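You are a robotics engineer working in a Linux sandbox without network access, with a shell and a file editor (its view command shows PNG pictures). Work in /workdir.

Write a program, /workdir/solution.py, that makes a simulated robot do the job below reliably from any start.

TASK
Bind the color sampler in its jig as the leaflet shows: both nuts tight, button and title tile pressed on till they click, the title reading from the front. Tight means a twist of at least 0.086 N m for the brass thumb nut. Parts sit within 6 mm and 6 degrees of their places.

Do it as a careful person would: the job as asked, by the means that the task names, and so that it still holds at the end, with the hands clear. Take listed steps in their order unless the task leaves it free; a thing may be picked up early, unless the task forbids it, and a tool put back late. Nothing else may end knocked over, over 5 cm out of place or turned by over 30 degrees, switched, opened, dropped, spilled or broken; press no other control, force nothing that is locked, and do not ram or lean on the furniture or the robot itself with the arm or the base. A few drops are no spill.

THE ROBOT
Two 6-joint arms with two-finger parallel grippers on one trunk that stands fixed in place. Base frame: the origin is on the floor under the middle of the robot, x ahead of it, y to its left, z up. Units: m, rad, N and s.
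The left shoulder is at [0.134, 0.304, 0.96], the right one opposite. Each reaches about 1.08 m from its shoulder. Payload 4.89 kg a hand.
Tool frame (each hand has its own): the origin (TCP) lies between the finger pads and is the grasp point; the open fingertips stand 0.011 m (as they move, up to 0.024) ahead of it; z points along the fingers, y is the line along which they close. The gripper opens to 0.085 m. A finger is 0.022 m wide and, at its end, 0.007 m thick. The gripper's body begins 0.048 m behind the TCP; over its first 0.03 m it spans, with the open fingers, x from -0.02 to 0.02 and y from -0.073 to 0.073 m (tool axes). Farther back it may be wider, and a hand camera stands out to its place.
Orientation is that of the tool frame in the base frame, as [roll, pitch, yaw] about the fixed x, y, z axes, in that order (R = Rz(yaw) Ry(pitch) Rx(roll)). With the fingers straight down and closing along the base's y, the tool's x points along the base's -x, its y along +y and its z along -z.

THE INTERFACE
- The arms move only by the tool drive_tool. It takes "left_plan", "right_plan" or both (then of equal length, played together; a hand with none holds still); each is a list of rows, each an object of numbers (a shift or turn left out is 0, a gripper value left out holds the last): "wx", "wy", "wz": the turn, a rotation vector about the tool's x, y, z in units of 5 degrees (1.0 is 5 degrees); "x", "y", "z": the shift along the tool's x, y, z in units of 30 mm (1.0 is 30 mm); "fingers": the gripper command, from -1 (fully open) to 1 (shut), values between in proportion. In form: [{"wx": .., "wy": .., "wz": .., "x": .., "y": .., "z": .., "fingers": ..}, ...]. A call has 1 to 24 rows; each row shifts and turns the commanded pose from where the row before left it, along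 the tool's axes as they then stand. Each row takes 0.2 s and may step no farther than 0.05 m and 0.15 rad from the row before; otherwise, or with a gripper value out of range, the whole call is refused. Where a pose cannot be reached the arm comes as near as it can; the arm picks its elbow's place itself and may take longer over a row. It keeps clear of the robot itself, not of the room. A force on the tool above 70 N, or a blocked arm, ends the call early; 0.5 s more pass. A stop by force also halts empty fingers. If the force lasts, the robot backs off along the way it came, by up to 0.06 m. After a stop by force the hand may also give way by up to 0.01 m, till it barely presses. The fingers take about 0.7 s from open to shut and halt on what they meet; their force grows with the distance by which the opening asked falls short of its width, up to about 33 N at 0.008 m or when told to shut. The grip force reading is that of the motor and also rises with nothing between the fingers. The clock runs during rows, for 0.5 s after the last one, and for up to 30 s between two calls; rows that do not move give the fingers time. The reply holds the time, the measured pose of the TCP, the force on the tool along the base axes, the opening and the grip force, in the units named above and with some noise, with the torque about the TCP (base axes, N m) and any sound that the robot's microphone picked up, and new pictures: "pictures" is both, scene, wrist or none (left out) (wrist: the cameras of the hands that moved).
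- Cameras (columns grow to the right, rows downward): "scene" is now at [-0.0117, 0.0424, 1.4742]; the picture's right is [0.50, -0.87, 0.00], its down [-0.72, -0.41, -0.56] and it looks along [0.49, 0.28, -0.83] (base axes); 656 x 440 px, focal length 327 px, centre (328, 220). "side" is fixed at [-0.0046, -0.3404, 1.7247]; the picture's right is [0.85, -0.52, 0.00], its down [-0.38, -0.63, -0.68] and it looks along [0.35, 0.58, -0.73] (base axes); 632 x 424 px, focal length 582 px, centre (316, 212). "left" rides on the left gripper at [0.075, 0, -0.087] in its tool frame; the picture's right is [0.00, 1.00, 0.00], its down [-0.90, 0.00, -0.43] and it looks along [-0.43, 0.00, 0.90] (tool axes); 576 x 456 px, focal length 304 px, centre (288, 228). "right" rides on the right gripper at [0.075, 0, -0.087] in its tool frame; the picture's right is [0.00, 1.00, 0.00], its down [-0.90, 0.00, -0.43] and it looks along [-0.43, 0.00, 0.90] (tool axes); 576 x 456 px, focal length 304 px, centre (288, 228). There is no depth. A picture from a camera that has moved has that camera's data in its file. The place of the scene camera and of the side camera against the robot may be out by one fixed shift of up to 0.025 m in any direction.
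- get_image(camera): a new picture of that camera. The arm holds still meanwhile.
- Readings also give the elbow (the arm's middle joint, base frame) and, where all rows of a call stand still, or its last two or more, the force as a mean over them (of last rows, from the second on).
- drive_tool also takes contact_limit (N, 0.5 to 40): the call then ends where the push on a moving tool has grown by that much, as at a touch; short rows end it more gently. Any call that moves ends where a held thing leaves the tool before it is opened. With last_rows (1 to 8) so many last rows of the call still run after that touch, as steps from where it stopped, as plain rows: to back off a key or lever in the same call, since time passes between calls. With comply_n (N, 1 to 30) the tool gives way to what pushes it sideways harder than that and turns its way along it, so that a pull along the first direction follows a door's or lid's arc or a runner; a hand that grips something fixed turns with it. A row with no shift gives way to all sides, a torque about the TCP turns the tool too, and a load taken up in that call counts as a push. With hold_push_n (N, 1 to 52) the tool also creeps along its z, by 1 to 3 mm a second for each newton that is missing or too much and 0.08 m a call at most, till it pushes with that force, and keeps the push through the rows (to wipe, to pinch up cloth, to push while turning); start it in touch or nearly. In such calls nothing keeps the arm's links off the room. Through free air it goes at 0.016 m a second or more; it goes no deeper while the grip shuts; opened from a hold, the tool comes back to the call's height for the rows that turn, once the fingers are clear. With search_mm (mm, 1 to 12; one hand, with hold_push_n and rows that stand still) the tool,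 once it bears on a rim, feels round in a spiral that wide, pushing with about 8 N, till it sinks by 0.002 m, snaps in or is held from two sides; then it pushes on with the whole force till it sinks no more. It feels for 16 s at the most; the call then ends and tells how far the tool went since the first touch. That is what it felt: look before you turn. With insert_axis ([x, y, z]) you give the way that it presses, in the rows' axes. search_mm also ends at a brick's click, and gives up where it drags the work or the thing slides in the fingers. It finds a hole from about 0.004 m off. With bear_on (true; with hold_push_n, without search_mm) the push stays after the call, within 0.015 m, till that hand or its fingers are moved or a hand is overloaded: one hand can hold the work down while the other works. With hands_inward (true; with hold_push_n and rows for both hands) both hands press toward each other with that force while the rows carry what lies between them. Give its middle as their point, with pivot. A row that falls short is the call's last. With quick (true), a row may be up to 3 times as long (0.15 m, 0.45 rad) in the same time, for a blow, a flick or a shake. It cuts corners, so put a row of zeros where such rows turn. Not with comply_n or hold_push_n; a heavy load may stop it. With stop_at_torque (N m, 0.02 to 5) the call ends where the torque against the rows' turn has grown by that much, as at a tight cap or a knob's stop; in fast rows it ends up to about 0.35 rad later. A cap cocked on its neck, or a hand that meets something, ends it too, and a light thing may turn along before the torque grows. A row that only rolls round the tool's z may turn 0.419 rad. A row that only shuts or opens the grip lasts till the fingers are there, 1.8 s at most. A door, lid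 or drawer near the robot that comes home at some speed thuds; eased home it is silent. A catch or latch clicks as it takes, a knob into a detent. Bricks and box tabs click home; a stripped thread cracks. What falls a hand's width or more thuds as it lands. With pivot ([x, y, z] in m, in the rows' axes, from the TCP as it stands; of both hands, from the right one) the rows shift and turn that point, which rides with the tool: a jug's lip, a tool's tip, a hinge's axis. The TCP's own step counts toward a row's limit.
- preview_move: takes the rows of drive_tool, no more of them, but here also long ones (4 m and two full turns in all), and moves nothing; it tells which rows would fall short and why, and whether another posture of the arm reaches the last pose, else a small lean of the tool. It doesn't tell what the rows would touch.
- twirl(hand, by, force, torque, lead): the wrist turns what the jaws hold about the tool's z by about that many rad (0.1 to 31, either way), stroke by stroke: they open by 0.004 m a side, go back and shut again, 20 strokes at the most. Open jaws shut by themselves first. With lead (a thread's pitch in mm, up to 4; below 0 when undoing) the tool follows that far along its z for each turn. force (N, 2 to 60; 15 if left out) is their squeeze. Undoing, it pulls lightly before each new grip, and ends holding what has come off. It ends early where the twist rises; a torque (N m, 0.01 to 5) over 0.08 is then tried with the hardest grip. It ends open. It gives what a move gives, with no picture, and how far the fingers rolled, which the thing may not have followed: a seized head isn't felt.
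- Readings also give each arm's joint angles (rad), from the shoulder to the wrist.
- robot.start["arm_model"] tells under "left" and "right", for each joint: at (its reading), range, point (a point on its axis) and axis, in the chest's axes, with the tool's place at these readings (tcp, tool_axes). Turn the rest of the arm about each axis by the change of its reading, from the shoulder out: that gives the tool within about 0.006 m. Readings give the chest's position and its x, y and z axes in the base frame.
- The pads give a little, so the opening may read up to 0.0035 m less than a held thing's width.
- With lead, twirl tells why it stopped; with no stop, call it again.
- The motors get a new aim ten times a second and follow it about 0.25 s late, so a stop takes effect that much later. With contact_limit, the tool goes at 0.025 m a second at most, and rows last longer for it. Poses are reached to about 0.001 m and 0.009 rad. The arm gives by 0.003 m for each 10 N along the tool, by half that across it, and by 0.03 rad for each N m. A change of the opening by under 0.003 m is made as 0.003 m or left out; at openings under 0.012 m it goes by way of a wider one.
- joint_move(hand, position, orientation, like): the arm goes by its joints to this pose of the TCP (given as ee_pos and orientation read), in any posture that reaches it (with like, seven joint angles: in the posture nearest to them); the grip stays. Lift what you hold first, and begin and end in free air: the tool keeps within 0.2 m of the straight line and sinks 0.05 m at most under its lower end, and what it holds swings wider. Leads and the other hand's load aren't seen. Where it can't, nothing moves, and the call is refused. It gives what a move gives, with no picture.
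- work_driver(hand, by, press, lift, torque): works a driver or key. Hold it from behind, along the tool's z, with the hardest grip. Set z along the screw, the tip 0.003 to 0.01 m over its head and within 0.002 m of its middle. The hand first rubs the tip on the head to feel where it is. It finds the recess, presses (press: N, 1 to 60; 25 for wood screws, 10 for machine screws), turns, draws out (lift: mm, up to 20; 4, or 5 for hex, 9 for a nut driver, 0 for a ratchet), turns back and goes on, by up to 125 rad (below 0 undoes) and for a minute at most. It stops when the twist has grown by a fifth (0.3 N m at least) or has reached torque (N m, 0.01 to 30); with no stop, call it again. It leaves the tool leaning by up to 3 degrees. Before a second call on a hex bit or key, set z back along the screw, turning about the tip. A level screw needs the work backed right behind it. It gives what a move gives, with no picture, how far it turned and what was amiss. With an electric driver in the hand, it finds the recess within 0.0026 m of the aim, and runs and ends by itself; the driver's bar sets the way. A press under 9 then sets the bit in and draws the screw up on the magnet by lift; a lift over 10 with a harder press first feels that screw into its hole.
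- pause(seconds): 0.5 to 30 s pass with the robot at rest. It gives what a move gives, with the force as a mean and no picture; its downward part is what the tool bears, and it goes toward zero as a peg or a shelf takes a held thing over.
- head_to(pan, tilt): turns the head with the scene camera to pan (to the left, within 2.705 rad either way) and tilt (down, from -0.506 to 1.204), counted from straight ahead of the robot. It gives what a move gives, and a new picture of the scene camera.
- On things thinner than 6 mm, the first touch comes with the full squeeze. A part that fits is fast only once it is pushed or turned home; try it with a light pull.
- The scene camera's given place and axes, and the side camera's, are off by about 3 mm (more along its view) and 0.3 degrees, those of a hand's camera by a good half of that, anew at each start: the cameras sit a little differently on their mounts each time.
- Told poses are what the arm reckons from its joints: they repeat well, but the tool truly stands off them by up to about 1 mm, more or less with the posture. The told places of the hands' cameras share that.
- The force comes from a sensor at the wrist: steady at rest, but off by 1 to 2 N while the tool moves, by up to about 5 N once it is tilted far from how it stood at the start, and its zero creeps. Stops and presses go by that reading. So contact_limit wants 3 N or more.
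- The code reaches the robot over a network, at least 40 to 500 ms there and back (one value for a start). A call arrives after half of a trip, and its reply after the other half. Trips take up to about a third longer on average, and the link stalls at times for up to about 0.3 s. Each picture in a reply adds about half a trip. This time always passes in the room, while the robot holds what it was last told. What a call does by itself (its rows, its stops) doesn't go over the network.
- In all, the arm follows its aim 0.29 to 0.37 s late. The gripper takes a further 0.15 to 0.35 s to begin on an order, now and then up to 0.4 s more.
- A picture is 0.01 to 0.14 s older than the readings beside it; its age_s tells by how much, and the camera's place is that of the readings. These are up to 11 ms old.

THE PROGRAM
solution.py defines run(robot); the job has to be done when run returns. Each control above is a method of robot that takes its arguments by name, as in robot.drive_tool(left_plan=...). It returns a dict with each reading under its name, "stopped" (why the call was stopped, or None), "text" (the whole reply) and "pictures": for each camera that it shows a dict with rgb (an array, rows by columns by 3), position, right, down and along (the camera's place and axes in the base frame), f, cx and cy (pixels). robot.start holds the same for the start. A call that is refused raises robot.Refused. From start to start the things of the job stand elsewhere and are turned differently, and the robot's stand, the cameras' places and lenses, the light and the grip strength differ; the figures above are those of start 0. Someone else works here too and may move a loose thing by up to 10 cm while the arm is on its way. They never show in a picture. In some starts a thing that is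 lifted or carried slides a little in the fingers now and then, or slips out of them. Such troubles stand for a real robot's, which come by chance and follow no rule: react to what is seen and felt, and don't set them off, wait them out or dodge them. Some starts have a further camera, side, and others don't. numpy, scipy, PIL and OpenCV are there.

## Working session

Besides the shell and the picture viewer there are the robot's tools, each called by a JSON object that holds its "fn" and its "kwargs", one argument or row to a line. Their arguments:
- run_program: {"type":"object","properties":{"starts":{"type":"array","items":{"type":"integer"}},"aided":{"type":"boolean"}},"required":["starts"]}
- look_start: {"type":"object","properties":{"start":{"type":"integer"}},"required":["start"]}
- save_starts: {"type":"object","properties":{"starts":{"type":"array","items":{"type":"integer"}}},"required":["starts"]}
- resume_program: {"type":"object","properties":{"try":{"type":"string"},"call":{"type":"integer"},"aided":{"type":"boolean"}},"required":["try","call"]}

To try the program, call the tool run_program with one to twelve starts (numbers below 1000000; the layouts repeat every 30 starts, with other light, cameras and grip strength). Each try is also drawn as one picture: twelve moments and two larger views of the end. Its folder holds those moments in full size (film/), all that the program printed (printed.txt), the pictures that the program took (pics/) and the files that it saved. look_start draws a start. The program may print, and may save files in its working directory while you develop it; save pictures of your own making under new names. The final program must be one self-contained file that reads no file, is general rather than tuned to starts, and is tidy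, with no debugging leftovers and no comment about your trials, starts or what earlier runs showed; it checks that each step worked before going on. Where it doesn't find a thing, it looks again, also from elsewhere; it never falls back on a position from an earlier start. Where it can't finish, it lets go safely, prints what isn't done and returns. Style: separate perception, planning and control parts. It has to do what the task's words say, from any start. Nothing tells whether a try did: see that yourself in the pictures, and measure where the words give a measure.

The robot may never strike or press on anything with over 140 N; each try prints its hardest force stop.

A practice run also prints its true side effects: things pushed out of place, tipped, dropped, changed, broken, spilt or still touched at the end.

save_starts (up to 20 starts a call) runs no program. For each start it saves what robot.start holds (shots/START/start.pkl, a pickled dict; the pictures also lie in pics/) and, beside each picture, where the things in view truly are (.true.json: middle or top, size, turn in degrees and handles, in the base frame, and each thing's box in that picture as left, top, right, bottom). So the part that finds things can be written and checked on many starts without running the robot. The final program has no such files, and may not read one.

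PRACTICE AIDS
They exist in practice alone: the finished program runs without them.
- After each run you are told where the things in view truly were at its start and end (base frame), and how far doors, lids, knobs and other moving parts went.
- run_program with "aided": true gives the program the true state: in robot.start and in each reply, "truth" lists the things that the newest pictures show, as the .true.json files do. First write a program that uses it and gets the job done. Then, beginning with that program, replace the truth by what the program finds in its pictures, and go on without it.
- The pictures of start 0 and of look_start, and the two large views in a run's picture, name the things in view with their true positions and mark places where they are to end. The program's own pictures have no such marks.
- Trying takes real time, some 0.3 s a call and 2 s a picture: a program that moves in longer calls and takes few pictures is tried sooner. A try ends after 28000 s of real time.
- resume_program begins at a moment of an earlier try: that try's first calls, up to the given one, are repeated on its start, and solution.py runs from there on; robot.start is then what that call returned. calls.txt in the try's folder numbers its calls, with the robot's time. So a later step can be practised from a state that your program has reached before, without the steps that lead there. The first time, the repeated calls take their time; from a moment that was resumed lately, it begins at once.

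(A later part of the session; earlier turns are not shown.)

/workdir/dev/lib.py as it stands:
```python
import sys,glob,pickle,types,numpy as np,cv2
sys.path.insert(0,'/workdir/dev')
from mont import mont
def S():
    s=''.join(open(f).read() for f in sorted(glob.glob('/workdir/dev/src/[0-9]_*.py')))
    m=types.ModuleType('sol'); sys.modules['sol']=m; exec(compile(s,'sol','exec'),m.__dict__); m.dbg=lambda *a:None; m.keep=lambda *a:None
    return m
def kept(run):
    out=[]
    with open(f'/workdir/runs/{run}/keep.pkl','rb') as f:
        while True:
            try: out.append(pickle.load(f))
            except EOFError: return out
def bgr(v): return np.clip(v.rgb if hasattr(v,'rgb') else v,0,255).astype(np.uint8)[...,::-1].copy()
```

View /workdir/dev/o.png

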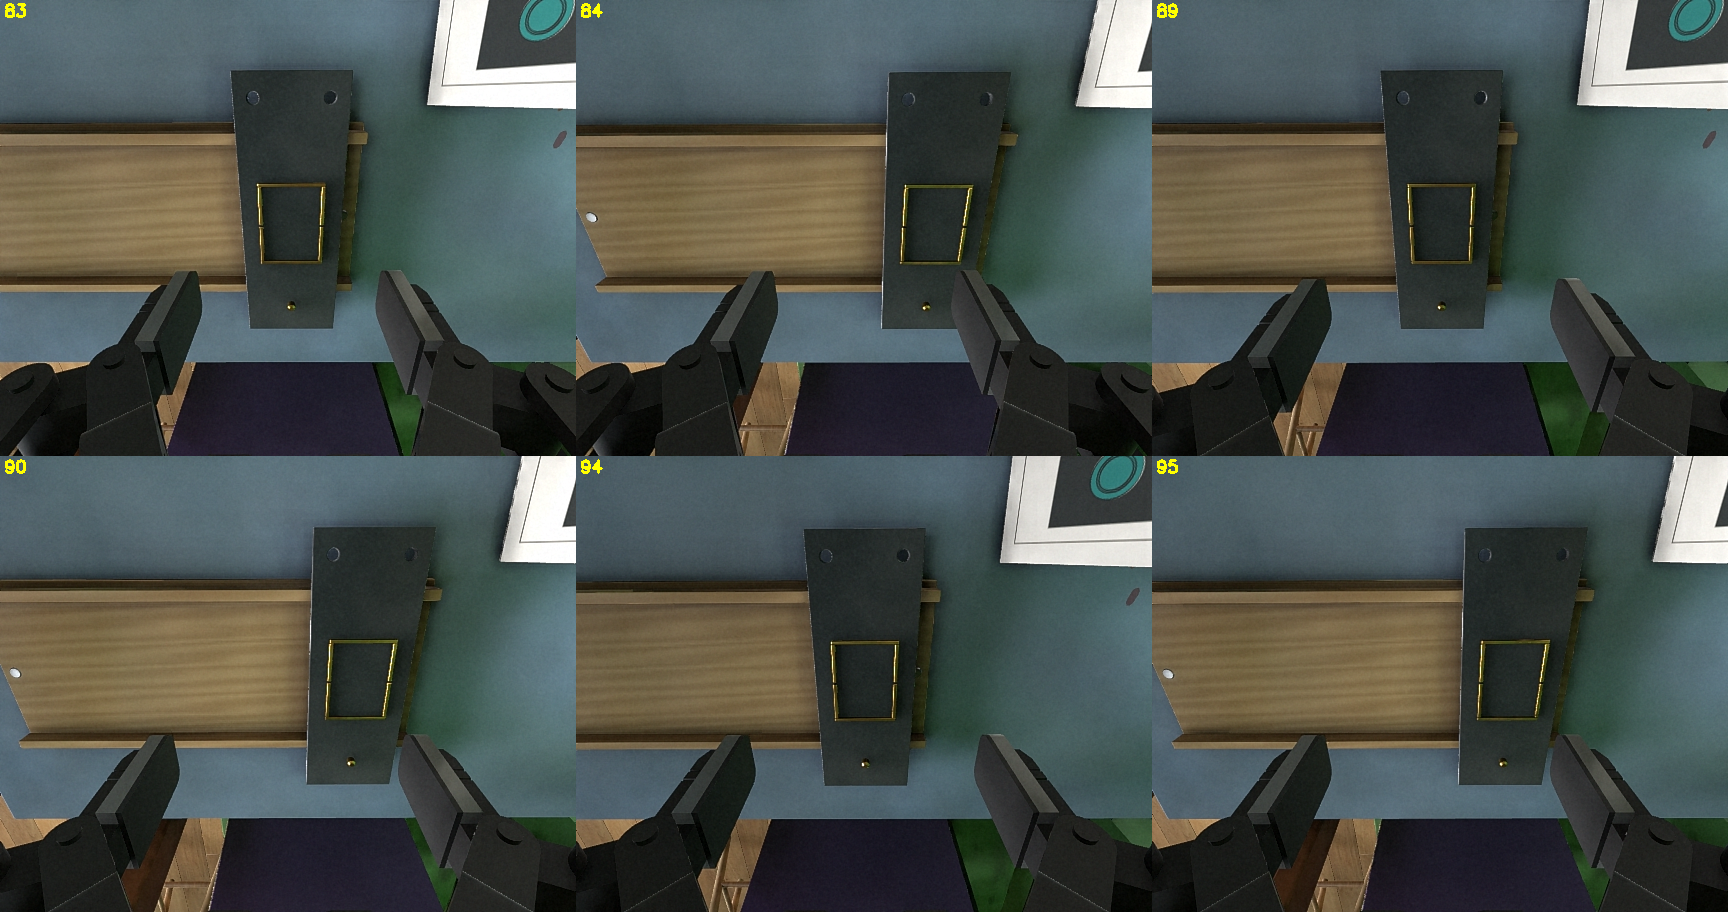

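```bash
cd /workdir; ls; cmp solution.py dev/final_B.py && echo same; wc -l dev/src/*.py; cat dev/ta.py
```

```text
__pycache__
dev
pics
runs
shots
solution.py
start0
view
same
    84 dev/src/0_head.py
   187 dev/src/1_model.py
   173 dev/src/2_see.py
   238 dev/src/3_find.py
   295 dev/src/4_plan.py
   136 dev/src/5_hand.py
   618 dev/src/6_job.py
    32 dev/src/dropper.py
    36 dev/src/hang.py
    13 dev/src/leaner.py
    10 dev/src/only1.py
    12 dev/src/pitchy.py
    26 dev/src/probe.py
    11 dev/src/resume.py
     4 dev/src/shim.py
    75 dev/src/t1.py
    24 dev/src/t2.py
    30 dev/src/t3.py
    34 dev/src/t4.py
  2038 total
from pl import *
r=Run('036_start199'); b=r.bench; print(r.jig)
idx=[i for i in range(len(r.meta)) if r.tool(i).p[1]<.2 and r.tool(i).p[0]>.49 and r.tool(i).p[2]<.85 and r.t[i]>500]
print([(i,r.t[i]) for i in idx])
for i in idx[:-1]:
    if i+1 not in idx or r.tool(i).p[0]<r.tool(i+1).p[0]+.02: continue
    vs=[r.V(i),r.V(i+1)]
    for v in vs: v.hide(b.leaflet_corners())
    p=r.tool(i).p*[1,1,0]+[0,0,b.racked_z]
    s=m.search_near(vs[0],r.pal,m.COVER,p)
    if not s: print(i,r.tool(i),'none'); continue
    fit=m.measure(vs,r.pal,m.COVER,s[0].pose,b.table_z)
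    print(i,r.tool(i),round(s[0].score,2),fit.pose,round(fit.support,2),fit.count,round(m.colour_match(vs[0],r.pal,m.COVER,fit.pose),2),m.recognised(vs,r.pal,m.COVER,fit))
for i in range(6,len(r.meta)):
    if r.tool(i).p[2]>.95 and r.tool(i).p[1]<.3:
        v=r.V(i); v.hide(b.leaflet_corners()); print('overview',i,r.t[i],[(s.pose,round(s.score,2)) for s in m.search(v,r.pal,m.COVER,b.low,b.high,b.racked_z,.1)][:2])
r.show(idx[:6])
```

```bash
cd /workdir; cat dev/src/1_model.py; cat dev/src/2_see.py
```

```text
# ======================================================================== the kit, the room and the hand

TABLE_Z = 0.74
RACK_HEIGHT = 13.5 * MM
PLATE = 3 * MM
PLATE_LENGTH, PLATE_WIDTH, SPACER_LENGTH = 160 * MM, 58 * MM, 24 * MM
HOLE_ALONG, HOLE_ACROSS, HOLE_RADIUS = 68 * MM, 19 * MM, 3 * MM
JIG_HEIGHT, JIG_RIM = 12 * MM, 4 * MM
POST_HEIGHT = 44 * MM
STUD_ALONG, STUD_HEIGHT, TRIM_RISE = -58 * MM, 6 * MM, 1.5 * MM
THREAD_PITCH_MM, TIGHT_TORQUE = 1.0, 0.14

# The room round the jig: the bench's extent, and the space taken by the leaflet, which leans back.
BENCH_LOW, BENCH_HIGH = np.array([-0.22, -0.42]), np.array([0.19, 0.42])
LEAFLET_FOOT, LEAFLET_SLOPE, LEAFLET_HEIGHT, LEAFLET_SIDES = 0.106, 0.55, 0.27, (-0.255, 0.215)
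WALL_SIDES = (-0.43, 0.45)
LEAF_RACKS_FROM, DRAWN_CLEAR = 0.2, 0.105

# The arm swings about an upright axis, and the tool hangs to the right of the arm's plane.
ARM_AXIS, ARM_OFFSET = np.array([0.06, 0.42]), 0.134
WRIST_BEHIND, FOREARM_END = 0.242, (-0.06, 0.195, 0.0)
SHOULDER_Y, NEAREST_LOOK_X = 0.304, 0.309
WRIST_MARGIN = np.radians(8)
LEVEL_ENOUGH, MOST_PITCH, EDGE_ON = np.radians([3.5, 18, 62])
# Pitched this far and towards this heading, the wrist keeps clear of the bench and of the shelf beside it.
RIGHTING_PITCH, RIGHTING_HEADING = np.radians([55, 55])
FULL_OPENING, FINGER_WIDTH, GRIP_DEPTH = 85 * MM, 22 * MM, 4 * MM
CAMERA_ON_TOOL = Pose(np.array([75.0, 0.0, -86.3]) * MM, turn([0, -0.4445, 0]) @ turn(UP * np.pi / 2))


def tip_reach(opening):
    """How far the fingertips stand ahead of the TCP at this opening."""
    return np.interp(opening / MM, [0, 21, 32, 58, 68, 85], [25.0, 25.3, 24.4, 20.8, 17.9, 12.1]) * MM


def hand_hull(opening):
    """Points on the outside of the fingers, the gripper's body and the camera, in the tool's frame."""
    half, tip = opening / 2, tip_reach(opening)
    sections = [(FINGER_WIDTH / 2, half + 8 * MM, tip), (FINGER_WIDTH / 2, half + 12 * MM, tip - 20 * MM),
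                (20 * MM, half + 32 * MM, tip - 40 * MM), (20 * MM, 73 * MM, -48 * MM), (45 * MM, 45 * MM, -100 * MM)]
    points = [(a * x, b * y, z) for x, y, z in sections for a in (-1, 0, 1) for b in (-1, 1)]
    return np.array(points + [(100 * MM, y, -75 * MM) for y in (-25 * MM, 25 * MM)])


@dataclass
class Outline:
    """Points on a part's edges, the outward normal there and how far a wall goes down from each."""
    points: np.ndarray
    normals: np.ndarray
    walls: np.ndarray

    def __add__(self, other):
        return Outline(np.vstack([self.points, other.points]), np.vstack([self.normals, other.normals]),
                       np.concatenate([self.walls, other.walls]))

    def with_foot(self):
        """Adds the lower edges of the walls, which bound the part where a wall faces the camera."""
        return self + Outline(self.points - self.walls[:, None] * UP, self.normals, -self.walls)


def edge(start, end, wall, spacing=2 * MM):
    """A straight edge with the material on its left."""
    start, end = np.array(start, float), np.array(end, float)
    length = np.linalg.norm(end - start)
    count = int(length / spacing) if length > 3 * MM else 0
    along = np.linspace(1.5 * MM, length - 1.5 * MM, count)[:, None] / length
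    normal = np.cross(end - start, UP) / length
    return Outline(start + along * (end - start), np.tile(normal, (count, 1)), np.full(count, wall))


def rectangle(length, width, wall, centre=(0, 0, 0), spacing=2 * MM):
    corners = [np.add(centre, (a * length / 2, b * width / 2, 0)) for a, b in ((1, -1), (1, 1), (-1, 1), (-1, -1))]
    edges = [edge(corners[i], corners[(i + 1) % 4], wall, spacing) for i in range(4)]
    return sum(edges[1:], edges[0])


def circle(radius, wall, centre=(0, 0, 0), hole=False, count=20):
    angles = np.linspace(0, 2 * np.pi, count, endpoint=False)
    out = np.column_stack([np.cos(angles), np.sin(angles), np.zeros(count)])
    return Outline(np.array(centre) + radius * out, -out if hole else out, np.full(count, wall))


def holes(along):
    left, right = (circle(HOLE_RADIUS, PLATE, (along, side * HOLE_ACROSS, 0), hole=True) for side in (1, -1))
    return left + right


def leaf_outline():
    return rectangle(PLATE_LENGTH, PLATE_WIDTH, PLATE) + holes(HOLE_ALONG)


def cover_outline():
    frame = rectangle(51.3 * MM, 37.5 * MM, 0.0, (0, 0, 2 * MM), 3 * MM)
    return leaf_outline() + frame + circle(2.5 * MM, 4 * MM, (STUD_ALONG, 0, 4 * MM))


def tile_outline():
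    body = rectangle(46 * MM, 32 * MM, 7.5 * MM, (0, 0, -0.5 * MM), 1.5 * MM).with_foot()
    border = rectangle(40.3 * MM, 26.3 * MM, 0.0, spacing=1.5 * MM)
    return body + border + rectangle(27.6 * MM, 1.8 * MM, 0.0, (0, 8.1 * MM, 0), 1.5 * MM)


def jig_outline():
    """The jig's frame lies in the middle of the back cover's top, with x towards the posts."""
    outline = rectangle(220 * MM, 100 * MM, JIG_HEIGHT - JIG_RIM, (0, 0, -JIG_RIM), 4 * MM)
    x, y, gap = 80.5 * MM, 29.5 * MM, 21 * MM
    for s in (1, -1):
        outline += edge((s * x, s * y, 0), (s * x, -s * y, 0), 0.0, 2.5 * MM)
        outline += edge((-s * x, s * y, 0), (-s * gap, s * y, 0), 0.0, 2.5 * MM)
        outline += edge((s * gap, s * y, 0), (s * x, s * y, 0), 0.0, 2.5 * MM)
    return outline


@dataclass(eq=False)
class Kind:
    """A kind of part. Its frame lies in the middle of its top; the fingers close along its y."""
    name: str
    colour: str
    length: float
    width: float
    height: float
    outline: Outline = None
    least_support: float = 0.55
    hole_along: float = None
    round: bool = False

    @property
    def plate(self):
        return self.hole_along is not None

    @property
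    def long(self):
        return self.length == PLATE_LENGTH

    @property
    def warmths(self):
        """The lights in which to try its colour from close by; in a warm shadow cream looks like wood."""
        return (0, 1, -1) if self.colour == 'cream' else (0,)

    def distance(self, x, y):
        """How far points of the part's frame lie outside its footprint."""
        if self.round:
            return np.hypot(x, y) - self.width / 2
        return np.maximum(np.abs(x) - self.length / 2, np.abs(y) - self.width / 2)

    def corners(self):
        return np.array([(a * self.length / 2, b * self.width / 2, z)
                         for a in (1, -1) for b in (1, -1) for z in (0, -self.height)])


def leaf(name, colour):
    return Kind(name, colour, PLATE_LENGTH, PLATE_WIDTH, PLATE, leaf_outline(), 0.64, HOLE_ALONG)


JIG = Kind('jig', 'wood', 220 * MM, 100 * MM, JIG_HEIGHT, jig_outline())
SPACER = Kind('spacer', 'cream', SPACER_LENGTH, PLATE_WIDTH, PLATE,
              rectangle(SPACER_LENGTH, PLATE_WIDTH, PLATE) + holes(0.0), 0.64, hole_along=0.0)
COVER = Kind('front cover', 'black', PLATE_LENGTH, PLATE_WIDTH, PLATE, cover_outline(), hole_along=HOLE_ALONG)
NUT = Kind('nut', 'gold', 14 * MM, 14 * MM, 11 * MM,
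           circle(7 * MM, 11 * MM, count=40).with_foot() + circle(2.5 * MM, 0.0, hole=True), 0.62, round=True)
FALLEN_NUT = Kind('fallen nut', 'gold', NUT.height, NUT.width, NUT.width)
BUTTON = Kind('button', 'teal', 22 * MM, 22 * MM, 8 * MM, circle(10.85 * MM, 8 * MM, count=48).with_foot(), round=True)
TILE = Kind('title tile', 'cream', 46 * MM, 32 * MM, 8 * MM, tile_outline())

# What the leaflet shows on the back cover, from the bottom up.
STACK = [leaf('blue leaf', 'blue'), SPACER, leaf('green leaf', 'green'), SPACER, leaf('yellow leaf', 'gold'), SPACER,
         leaf('orange leaf', 'orange'), SPACER, leaf('red leaf', 'red'), SPACER, COVER]

# Mean and spread of log(red / green), log(blue / green) and log(brightness), with the bench as the white balance.
BENCH_COLOUR = np.array([-0.19, 0.07, 4.54])
COLOURS = {
    'table': ((-0.19, 0.07, 4.35), (0.05, 0.05, 0.40)),
    'shade': ((-0.31, -0.02, 4.05), (0.07, 0.07, 0.30)),
    'black': ((-0.13, -0.04, 3.65), (0.07, 0.05, 0.32)),
    'cream': ((-0.03, -0.14, 4.90), (0.05, 0.05, 0.35)),
    'wood': ((0.13, -0.34, 4.50), (0.05, 0.07, 0.50)),
    'gold': ((0.11, -0.88, 4.20), (0.07, 0.27, 0.50)),
    'orange': ((0.50, -0.85, 4.40), (0.12, 0.22, 0.40)),
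    'red': ((0.80, -0.30, 3.80), (0.24, 0.18, 0.35)),
    'green': ((-0.57, -0.68, 4.30), (0.15, 0.18, 0.40)),
    'blue': ((-0.50, 0.50, 3.90), (0.12, 0.12, 0.35)),
    'teal': ((-1.18, 0.00, 4.30), (0.25, 0.08, 0.35)),
}
# Under lamps of two hues, the hand's shadow shifts the colours by about this much, one way or the other.
WARMER = np.array([0.07, -0.09, 0.0])


# ======================================================================== perception: pictures and edges

class View:
    """One picture with its camera; mount is the correction to the camera's told place."""

    def __init__(self, picture, mount=np.zeros(6), opening=None):
        axes = np.column_stack([picture['right'], picture['down'], picture['along']])
        self.told = Pose(np.array(picture['position'], float), Rotation.from_matrix(axes).as_matrix())
        self.camera = self.told.nudged(mount)
        self.tool = self.told @ CAMERA_ON_TOOL.inverse()
        self.rgb = np.asarray(picture['rgb'], np.float32)
        self.focal = picture['f']
        self.centre = np.array([picture['cx'], picture['cy']]) - 0.5
        self.shares = {}
        self.clear = np.zeros(self.rgb.shape[:2], np.uint8)
        self.clear[3:-3, 3:-3] = 1
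        if opening is not None:
            self._hide_gripper(opening)

    def _hide_gripper(self, opening):
        inner, tip = opening / 2 - 1.2 * MM, tip_reach(opening) + 1.5 * MM
        blocks = [[(x, y, z) for x in (-40 * MM, 14 * MM) for y in (-70 * MM, 70 * MM) for z in (-48 * MM, -60 * MM)]]
        for side in (1, -1):
            knuckle = tip - 40 * MM
            blocks.append([(x, side * y, z) for x in (-12 * MM, 12 * MM) for y in (inner, inner + 12 * MM)
                           for z in (tip, knuckle)])
            blocks.append([(x, side * y, z) for x in (-20 * MM, 20 * MM)
                           for y, z in ((inner + 1 * MM, knuckle), (inner + 32 * MM, knuckle + 4 * MM),
                                        (min(inner, 14 * MM), -50 * MM), (80 * MM, -50 * MM))])
        for corners in blocks:
            self.hide(self.tool.apply(corners))

    def hide(self, corners):
        """Leaves what the body with these corners covers out of all searches and fits."""
        pixels = np.rint(np.clip(self.project(corners), -5000, 5000)).astype(np.int32)
        cv2.fillConvexPoly(self.clear, cv2.convexHull(pixels), 0)

    def showing(self, image):
        """The same camera with a grey image in place of its picture."""
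        other = copy(self)
        other.rgb = np.dstack([image] * 3)
        return other

    def project(self, points, camera=None):
        camera = camera or self.camera
        local = (np.asarray(points) - camera.p) @ camera.R
        return local[..., :2] / np.maximum(local[..., 2:], 1e-3) * self.focal + self.centre

    def on_plane(self, pixels, z):
        slope = (np.asarray(pixels, float) - self.centre) / self.focal
        rays = np.concatenate([slope, np.ones_like(slope[..., :1])], -1) @ self.camera.R.T
        return self.camera.p + rays * (z - self.camera.p[2]) / rays[..., 2:]

    def sample(self, pixels):
        pixels = np.asarray(pixels, np.float32)
        return cv2.remap(self.rgb, pixels[..., 0], pixels[..., 1], cv2.INTER_LINEAR,
                         borderMode=cv2.BORDER_REPLICATE)

    def shows(self, pixels):
        column, row = np.moveaxis(np.rint(pixels).astype(int), -1, 0)
        rows, columns = self.clear.shape
        return self.clear[np.clip(row, 0, rows - 1), np.clip(column, 0, columns - 1)] > 0


@dataclass
class EdgeMatch:
    """The outline points that a view should show, and the picture's edge found near each."""
    points: np.ndarray
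    found: np.ndarray
    across: np.ndarray
    weight: np.ndarray

    def misses(self, view, pose, camera=None):
        return ((view.project(pose.apply(self.points), camera) - self.found) * self.across).sum(1)


def match_edges(view, outline, pose, reach):
    """Looks for the sharpest change of colour within reach pixels across each outline point."""
    points, normals = pose.apply(outline.points), outline.normals @ pose.R.T
    pixels = view.project(points)
    along = view.project(points + 1e-4 * np.cross(pose.R[:, 2], normals)) - pixels
    along /= np.linalg.norm(along, axis=1, keepdims=True) + 1e-12
    across = np.column_stack([along[:, 1], -along[:, 0]])
    across *= np.sign(((view.project(points + 1e-4 * normals) - pixels) * across).sum(1))[:, None]
    wall = ((view.project(points - outline.walls[:, None] * pose.R[:, 2]) - pixels) * across).sum(1)
    use = view.shows(pixels) & (wall < 0.7)
    if use.sum() < 4:
        return EdgeMatch(np.zeros((0, 3)), np.zeros((0, 2)), np.zeros((0, 2)), np.zeros(0))
    pixels, along, across = pixels[use], along[use], across[use]
    offsets = np.arange(-reach - 3, reach + 3.01, 0.25)
    line = pixels[:, None] + offsets[None, :, None] * across[:, None]
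    profile = sum(view.sample(line + k * along[:, None]) for k in (-1, 0, 1)) / 3
    slope = np.linalg.norm(gaussian_filter1d(profile, 2.8, axis=1, order=1), axis=2)[:, 11:-11] * 4
    offsets = offsets[11:-11]
    peaks = (slope[:, 1:-1] >= slope[:, :-2]) & (slope[:, 1:-1] >= slope[:, 2:])
    nearness = np.exp(-0.5 * (offsets[1:-1] / reach) ** 2)
    best = np.argmax(slope[:, 1:-1] * peaks * nearness, axis=1) + 1
    each = np.arange(len(best))
    before, peak, after = slope[each, best - 1], slope[each, best], slope[each, best + 1]
    offset = offsets[best] + 0.125 * np.clip((after - before) / (2 * peak - before - after + 1e-6), -1, 1)
    weight = np.clip((peak - 1.5) / 4, 0, 1) * peaks[each, best - 1]
    return EdgeMatch(outline.points[use], pixels + offset[:, None] * across, across, weight)


@dataclass
class Fit:
    """A fitted pose, the share of the expected edge points that agree with it, and their number."""
    pose: Pose
    support: float
    count: int


def robust_solve(residuals, x, reach):
    """Least squares in which points far from their edge count little and x is drawn towards zero."""
    size = len(x)
    for _ in range(4):
        misses, weight = residuals(x)
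        scale = np.sqrt(weight / (1 + (misses / (0.25 * reach)) ** 2))
        slopes = np.column_stack([(residuals(x + 0.01 * step)[0] - misses) / 0.01 for step in np.eye(size)])
        matrix = np.vstack([slopes * scale[:, None], np.eye(size)])
        x = x - np.linalg.lstsq(matrix, np.concatenate([misses * scale, x]), rcond=None)[0]
    return x


def edge_support(views, matches, pose):
    """The share of edge points that agree, with the worst view counted twice, and their number."""
    good = [(np.abs(m.misses(v, pose)) < 0.7) & (m.weight > 0.1) for v, m in zip(views, matches)]
    shares = [points.mean() for points in good if len(points) >= 15] or [0.0]
    return float(np.mean(shares + [min(shares)])), sum(map(len, good))


def fit_outline(views, outline, guess, freedom, reaches=(6, 3, 2, 1.5)):
    """Fits a part's pose to the pictures; freedom tells how far each of its six numbers may stray."""
    freedom = np.asarray(freedom, float)
    total = np.zeros(6)
    for reach in reaches:
        matches = [match_edges(view, outline, guess.nudged(total * freedom), reach) for view in views]
        weight = np.concatenate([m.weight for m in matches])

        def residuals(x):
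            pose = guess.nudged(x * freedom)
            return np.concatenate([m.misses(v, pose) for v, m in zip(views, matches)]), weight

        total = robust_solve(residuals, total, reach)
    pose = guess.nudged(total * freedom)
    return Fit(pose, *edge_support(views, matches, pose))


def calibrate(views, jig):
    """Fits the jig's place and the camera's seat on the hand together; the jig's height is given."""
    freedom = np.array([1 * MM] * 3 + [0.0007] * 3 + [20 * MM, 20 * MM, 0.1])
    outline, total = jig_outline(), np.zeros(9)

    def unpack(x):
        x = x * freedom
        return x[:6], jig.nudged([x[6], x[7], 0, 0, 0, x[8]])

    for reach in (8, 5, 3, 2, 1.5):
        matches = [match_edges(view, outline, unpack(total)[1], reach) for view in views]
        weight = np.concatenate([m.weight for m in matches])

        def residuals(x):
            mount, pose = unpack(x)
            return np.concatenate([m.misses(v, pose, v.told.nudged(mount)) for v, m in zip(views, matches)]), weight

        total = robust_solve(residuals, total, reach)
        for view in views:
            view.camera = view.told.nudged(unpack(total)[0])
    mount, pose = unpack(total)
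    return mount, Fit(pose, *edge_support(views, matches, pose))
```

```bash
cd /workdir; cat dev/src/3_find.py; cat dev/pl.py
```

```text
# ======================================================================== perception: finding parts by colour and shape

def grid(low, high, cell, z):
    x, y = np.meshgrid(np.arange(low[0], high[0], cell), np.arange(low[1], high[1], cell), indexing='ij')
    return np.dstack([x, y, np.full_like(x, z)])


def chart(view, image, points):
    """The image's values at a grid of points, and which of these points the view shows."""
    pixels = view.project(points).astype(np.float32)
    return cv2.remap(image, pixels[..., 0], pixels[..., 1], cv2.INTER_LINEAR), view.shows(pixels)


def colour_features(view):
    logs = np.log(cv2.GaussianBlur(view.rgb, (0, 0), 0.8) + 6)
    return np.dstack([logs[..., 0] - logs[..., 1], logs[..., 2] - logs[..., 1], logs.mean(2)])


class Palette:
    """Tells the kit's colours apart in one camera, whose cast it takes from a view of the bench."""

    def __init__(self, view, low, high):
        features, shown = chart(view, colour_features(view), grid(low, high, 3 * MM, TABLE_Z))
        self.cast = np.median(features[shown], axis=0) - BENCH_COLOUR

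    def share(self, view, *colours, warmth=0):
        """How likely each pixel is to be of one of these colours, in a light so much warmer than the bench's."""
        if warmth not in view.shares:
            features = colour_features(view) - self.cast - warmth * WARMER
            odds = {name: (1 + (((features - mean) / spread) ** 2).sum(2) / 8) ** -5.5 / np.prod(spread)
                    for name, (mean, spread) in COLOURS.items()}
            total = sum(odds.values())
            view.shares[warmth] = {name: (value / total).astype(np.float32) for name, value in odds.items()}
        return sum(view.shares[warmth][colour] for colour in colours)


def stencils(kind, heading, cell):
    """The weights of the cells that have the part's colour, and of those that lack it."""
    half = int(np.hypot(kind.length, kind.width) / 2 / cell) + 5
    x, y = np.mgrid[-half:half + 1, -half:half + 1] * cell
    c, s = np.cos(heading), np.sin(heading)
    x, y = c * x + s * y, c * y - s * x
    distance = kind.distance(x, y)
    inside, outside = distance < -0.5 * cell, (distance > 1.5 * cell) & (distance < 4.5 * cell)
    if kind is JIG:
        inside &= COVER.distance(x, y) > 0
        outside |= COVER.distance(x, y) < -cell
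    if kind is NUT:
        inside &= np.hypot(x, y) > 3 * MM
    return [(cells / cells.sum()).astype(np.float32) for cells in (inside, outside)]


@dataclass
class Sighting:
    """Where a view seems to show a part; the heading holds for either end."""
    pose: Pose
    score: float


def search(view, palette, kind, low, high, z, least=0.25, warmths=(0,)):
    """The places between the corners low and high where the view shows the part's colour in its shape."""
    cell = float(np.clip(min(kind.length, kind.width) / 18, 1 * MM, 3 * MM))
    margin = max(kind.length, kind.width) / 2 + 5 * cell
    points = grid(np.asarray(low[:2]) - margin, np.asarray(high[:2]) + margin, cell, z)
    shares, shown = chart(view, np.dstack([palette.share(view, kind.colour, warmth=w) for w in warmths]), points)
    layers = np.dstack([np.atleast_3d(shares) * shown[..., None], shown]).astype(np.float32)
    headings = [np.pi / 2] if kind.round else np.arange(0, np.pi, np.pi / 30)
    scores = []
    for heading in headings:
        inside, outside = (cv2.filter2D(layers, -1, weights, borderType=cv2.BORDER_CONSTANT)
                           for weights in stencils(kind, heading, cell))
        contrast = inside[..., :-1] / (inside[..., -1:] + 1e-3) - 1.5 * outside[..., :-1] / (outside[..., -1:] + 1e-3)
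        in_sight = np.minimum(inside[..., -1], outside[..., -1] + 0.1)
        scores.append(contrast.max(2) * np.clip(2 * in_sight - 0.6, 0, 1))
    scores = np.array(scores)
    best = scores.max(0)
    span = int(min(kind.length, kind.width) / cell) + 4 | 1
    within = np.all((points[..., :2] >= low[:2]) & (points[..., :2] <= high[:2]), axis=2)
    peaks = np.argwhere(within & (best >= least) & (best == cv2.dilate(best, np.ones((span, span)))))
    found = [Sighting(Pose.level(points[i, j], headings[scores[:, i, j].argmax()]), float(best[i, j]))
             for i, j in peaks]
    return sorted(found, key=lambda sighting: -sighting.score)


def search_near(view, palette, kind, place):
    """The sightings round this place in a close view. The tile has a spacer's colour, so it is ruled out by shape."""
    found = search(view, palette, kind, place - 35 * MM, place + 35 * MM, place[2], 0.15, kind.warmths)
    for tile in search_near(view, palette, TILE, place) if kind is SPACER else ():
        found = [seen for seen in found
                 if seen.score > tile.score - 0.15 or np.linalg.norm(seen.pose.p - tile.pose.p) > 25 * MM]
    return found


def resting_guesses(view, kind, seen, table_z):
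    """The ways in which a part that seems to be at this pose may lie: flat at several heights or leaning."""
    ways = [(lift * MM, 0.0, 0.0) for lift in (0, 7, 13.5, 21, 29, 37, 46, 56)]
    if kind.plate:
        ways += [(PLATE_WIDTH / 2 * np.sin(roll), side * roll, 0.0) for roll in (0.22, 0.45, 0.8) for side in (1, -1)]
        slopes = ((9, 0.1), (17, 0.2), (25, 0.3), (38, 0.2)) if kind.long else ((5, 0.5), (20, 0.7), (45, 0.7))
        ways += [(lift * MM, 0.0, side * pitch) for lift, pitch in slopes for side in (1, -1)]
    for lift, roll, pitch in ways:
        place = view.on_plane(view.project(seen.p), table_z + lift + kind.height)
        yield Pose.level(place, seen.heading).nudged([0, 0, 0, roll, pitch, 0])


def end_for_end(pose):
    return pose.nudged([0, 0, 0, 0, 0, np.pi])


def best_fit(views, kind, guesses, freedom, reaches):
    """The best of the fits that start from these guesses."""
    freedom = np.array(freedom) * [1, 1, 1, 1, 1, not kind.round]
    best = None
    for guess in guesses:
        fit = fit_outline(views, kind.outline, guess, freedom, reaches)
        if best is None or fit.support > best.support + 0.02:
            best = fit
    return best


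def colour_match(view, palette, kind, pose, length=PLATE_LENGTH):
    """The share of the part's top that has its colour at this pose, over so much of its length from the holes' end."""
    top = grid((kind.length / 2 - length, -kind.width / 2), (kind.length / 2, kind.width / 2), 1 * MM, 0.0)
    likeliest = np.max([palette.share(view, kind.colour, warmth=w) for w in kind.warmths], axis=0)
    share, shown = chart(view, likeliest, pose.apply(top))
    use = shown & (kind.distance(top[..., 0], top[..., 1]) < -1 * MM)
    return float(share[use].mean()) if use.any() else 0.0


def clutter(view, palette, points):
    """How likely it is for each point of a grid that the view shows something other than the bare bench there."""
    free, shown = chart(view, palette.share(view, 'table', 'shade', 'black'), points)
    return np.where(shown, np.clip(1 - 2 * free, 0, 1), 0.1)


def mark_strength(view, kind, part):
    """How much redder the tile is at its underline, or the cover at its stud, than at the opposite place."""
    if kind is TILE:
        mark = grid((-12 * MM, 7.5 * MM), (12 * MM, 9 * MM), 0.5 * MM, 0.0)
    else:
        mark = grid((STUD_ALONG - 2 * MM, -2 * MM), (STUD_ALONG + 2 * MM, 2 * MM), 0.5 * MM, 4 * MM)
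    redness = colour_features(view)[..., 0]
    here, opposite = (chart(view, redness, pose.apply(mark))[0].mean() for pose in (part, end_for_end(part)))
    return here - opposite


def post_evidence(views, palette, jig):
    """The share of brass where the posts would stand, were the jig at this pose."""
    points = jig.apply([[(HOLE_ALONG, side * HOLE_ACROSS, z) for z in np.linspace(0.25, 0.95, 15) * POST_HEIGHT]
                        for side in (1, -1)])
    return float(np.mean([chart(view, palette.share(view, NUT.colour), points)[0] for view in views]))


def sidesteps(pose):
    """Starts for fits among close, parallel edges."""
    steps = (0.0, 1.5 * MM, -1.5 * MM)
    return [pose.nudged([x, y, 0, 0, 0, 0]) for x in steps for y in steps]


def silhouette_pose(views, palette, kind, guess):
    """Fits the outline to where the part's colour ends, which finds its height and lean from far off."""
    masks = [view.showing(60 * palette.share(view, kind.colour)) for view in views]
    freedom = [10 * MM, 10 * MM, 20 * MM, 0.3 * kind.plate, 0.1 * kind.plate, 0.1 * (not kind.round)]
    return fit_outline(masks, kind.outline, guess, freedom, (24, 16, 16, 10, 6, 4)).pose


def measure_plate(views, kind, guesses):
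    freedom = [8 * MM, 8 * MM, 5 * MM, 0.1, 0.1, 0.15]
    fit = best_fit(views, kind, guesses, freedom, (7, 5, 3, 2, 1.5))
    ends = (fit.pose, end_for_end(fit.pose)) if kind.long else (fit.pose,)
    if kind is COVER:
        fits = [best_fit(views, kind, [end], freedom, (5, 3, 2, 1.5)) for end in ends]
        return max(fits, key=lambda end: end.support + 0.3 * mark_strength(views[0], kind, end.pose))
    return best_fit(views, kind, ends, freedom, (5, 3, 2, 1.5))


def measure_small(views, kind, guesses, table_z):
    freedom = [3 * MM, 3 * MM, 1.5 * MM, 0.0, 0.0, 0.15]
    reaches = (3, 2, 1.5) if kind.round else (6, 3, 2, 1.5)
    fit = best_fit(views, kind, [start for pose in guesses for start in sidesteps(pose)], freedom, reaches)
    if abs(fit.pose.p[2] - kind.height - table_z) < 4 * MM:
        freedom[2] = 0.0
        fit = best_fit(views, kind, [fit.pose.at_height(table_z + kind.height)], freedom, (3, 2, 1.5))
    if kind is TILE:
        ends = [best_fit(views, kind, sidesteps(pose), freedom, (2, 1.5, 1.5))
                for pose in (fit.pose, end_for_end(fit.pose))]
        return max(ends, key=lambda end: mark_strength(views[0], kind, end.pose))
    return fit


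def measure(views, palette, kind, seen, table_z):
    """Fits a sighted part to close pictures, trying each way in which it may lie; a poor fit is the next start."""
    fits = []
    while len(fits) < 3 and all(fit.support < 0.7 for fit in fits):
        resting = list(resting_guesses(views[0], kind, seen, table_z))
        guesses = [silhouette_pose(views, palette, kind, pose) for pose in [seen] + resting[::3]] + resting
        fits.append(measure_plate(views, kind, guesses) if kind.plate else measure_small(views, kind, guesses, table_z))
        seen = fits[-1].pose
    return max(fits, key=lambda fit: fit.support)


def measure_held(view, kind, held):
    """Fits a part in the fingers near its last known pose in the tool's frame, else farther off."""
    guess = view.tool @ held
    if kind.long:
        # Seen at this slant the far end is easily mistaken for the swatch's edge.
        view.hide(guess.apply(kind.corners() * [0.2, 1.2, 1] - [PLATE_LENGTH / 2, 0, 0]))
    near = sidesteps(guess) if kind is TILE else [guess]
    rise, pitch = (2 * MM, 0.03) if kind.long else (0.3 * MM, 0.01)
    fit = best_fit([view], kind, near, [3 * MM, 3 * MM, rise, 0.005, pitch, 0.05], (4, 3, 2, 1.5))
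    if kind.plate and fit.support < 0.75:
        far = [(view.tool @ held.shifted(np.array([x, 0, z]) * MM)).nudged([0, 0, 0, 0, pitch, 0])
               for x in (0, 4, -4, 8, -8) for z in (0, 3) for pitch in (0, 0.15, -0.15)]
        other = best_fit([view], kind, far, [3 * MM, 3 * MM, 2 * MM, 0.03, 0.1, 0.05], (6, 3, 2, 1.5))
        fit = other if other.support > fit.support + 0.1 else fit
    if not kind.plate and (fit.support < 0.55 or np.linalg.norm(fit.pose.p - guess.p) > 1.2 * MM):
        # One view cannot tell a small part's slide across the fingers from the likelier one along them.
        slid = [view.tool @ held.shifted(UP * z * MM) for z in (2, 4, 6, -2, -4)]
        other = best_fit([view], kind, slid, [0.1 * MM, 3 * MM, 2 * MM, 0.005, 0.01, 0.05], (4, 3, 2, 1.5))
        fit = other if other.support > fit.support - 0.1 else fit
    return Fit(view.tool.inverse() @ fit.pose, fit.support, fit.count)


def recognised(views, palette, kind, fit, slack=0.0):
    """Tells whether a fit stands for a real part of this kind; slack lowers the support that it needs."""
    sunk = fit.pose.apply(kind.corners())[:, 2].min() < TABLE_Z - 7 * MM
    if fit.support + slack < kind.least_support or fit.count < 20 or sunk or fit.pose.lean > EDGE_ON:
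        return False
    if colour_match(views[0], palette, kind, fit.pose) < 0.35:
        return False
    return kind is not TILE or mark_strength(views[0], kind, fit.pose) > 0.1


def uppermost(view, palette, kind, pose):
    """Tells whether a leaf shows its colour at its holes, where a spacer lies if the outline is another leaf's."""
    return not kind.long or colour_match(view, palette, kind, pose, SPACER_LENGTH) > 0.3
import sys,json,glob; sys.path.insert(0,'/workdir/dev')
from lib import *
m=S()
class Run:
    def __init__(s,run):
        s.files=sorted(f for f in glob.glob(f'/workdir/runs/{run}/pics/*_left.json') if '/000_' not in f)
        s.files.sort(key=lambda f:int(f.split('/')[-1].split('_')[0]))
        s.meta=[json.load(open(f)) for f in s.files]; s.mount=np.zeros(6)
        s.t=[float(l.split()[1]) for l in open(f'/workdir/runs/{run}/calls.txt') if 'get_image' in l]
        v0=s.V(0); y=v0.tool.p[1]; s.pal=m.Palette(v0,(0.28,y-.25),(0.6,y+.25))
        j=m.search(v0,s.pal,m.JIG,(0.3,y-.25),(0.65,y+.25),m.TABLE_Z+.008,0.55)[0].pose.at_height(.7525)
        views=[s.V(i) for i in range(1,6)]
        s.mount,fit=m.calibrate(views,j)
        s.jig=max(fit.pose,m.end_for_end(fit.pose),key=lambda p:m.post_evidence(views,s.pal,p)); s.bench=m.Bench(s.jig)
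    def V(s,i,opening=0.085):
        p=dict(s.meta[i]); p['rgb']=cv2.imread(s.files[i].replace('.json','.png'))[...,::-1]
        return m.View(p,s.mount,opening)
    def tool(s,i):
        p=s.meta[i]; R=m.Rotation.from_matrix(np.column_stack([p['right'],p['down'],p['along']])).as_matrix()
        return m.Pose(np.array(p['position']),R)@m.CAMERA_ON_TOOL.inverse()
    def show(s,idx,cols=3):
        mont([bgr(s.V(i)) for i in idx],cols,'/workdir/dev/o.png',[str(i) for i in idx])
```

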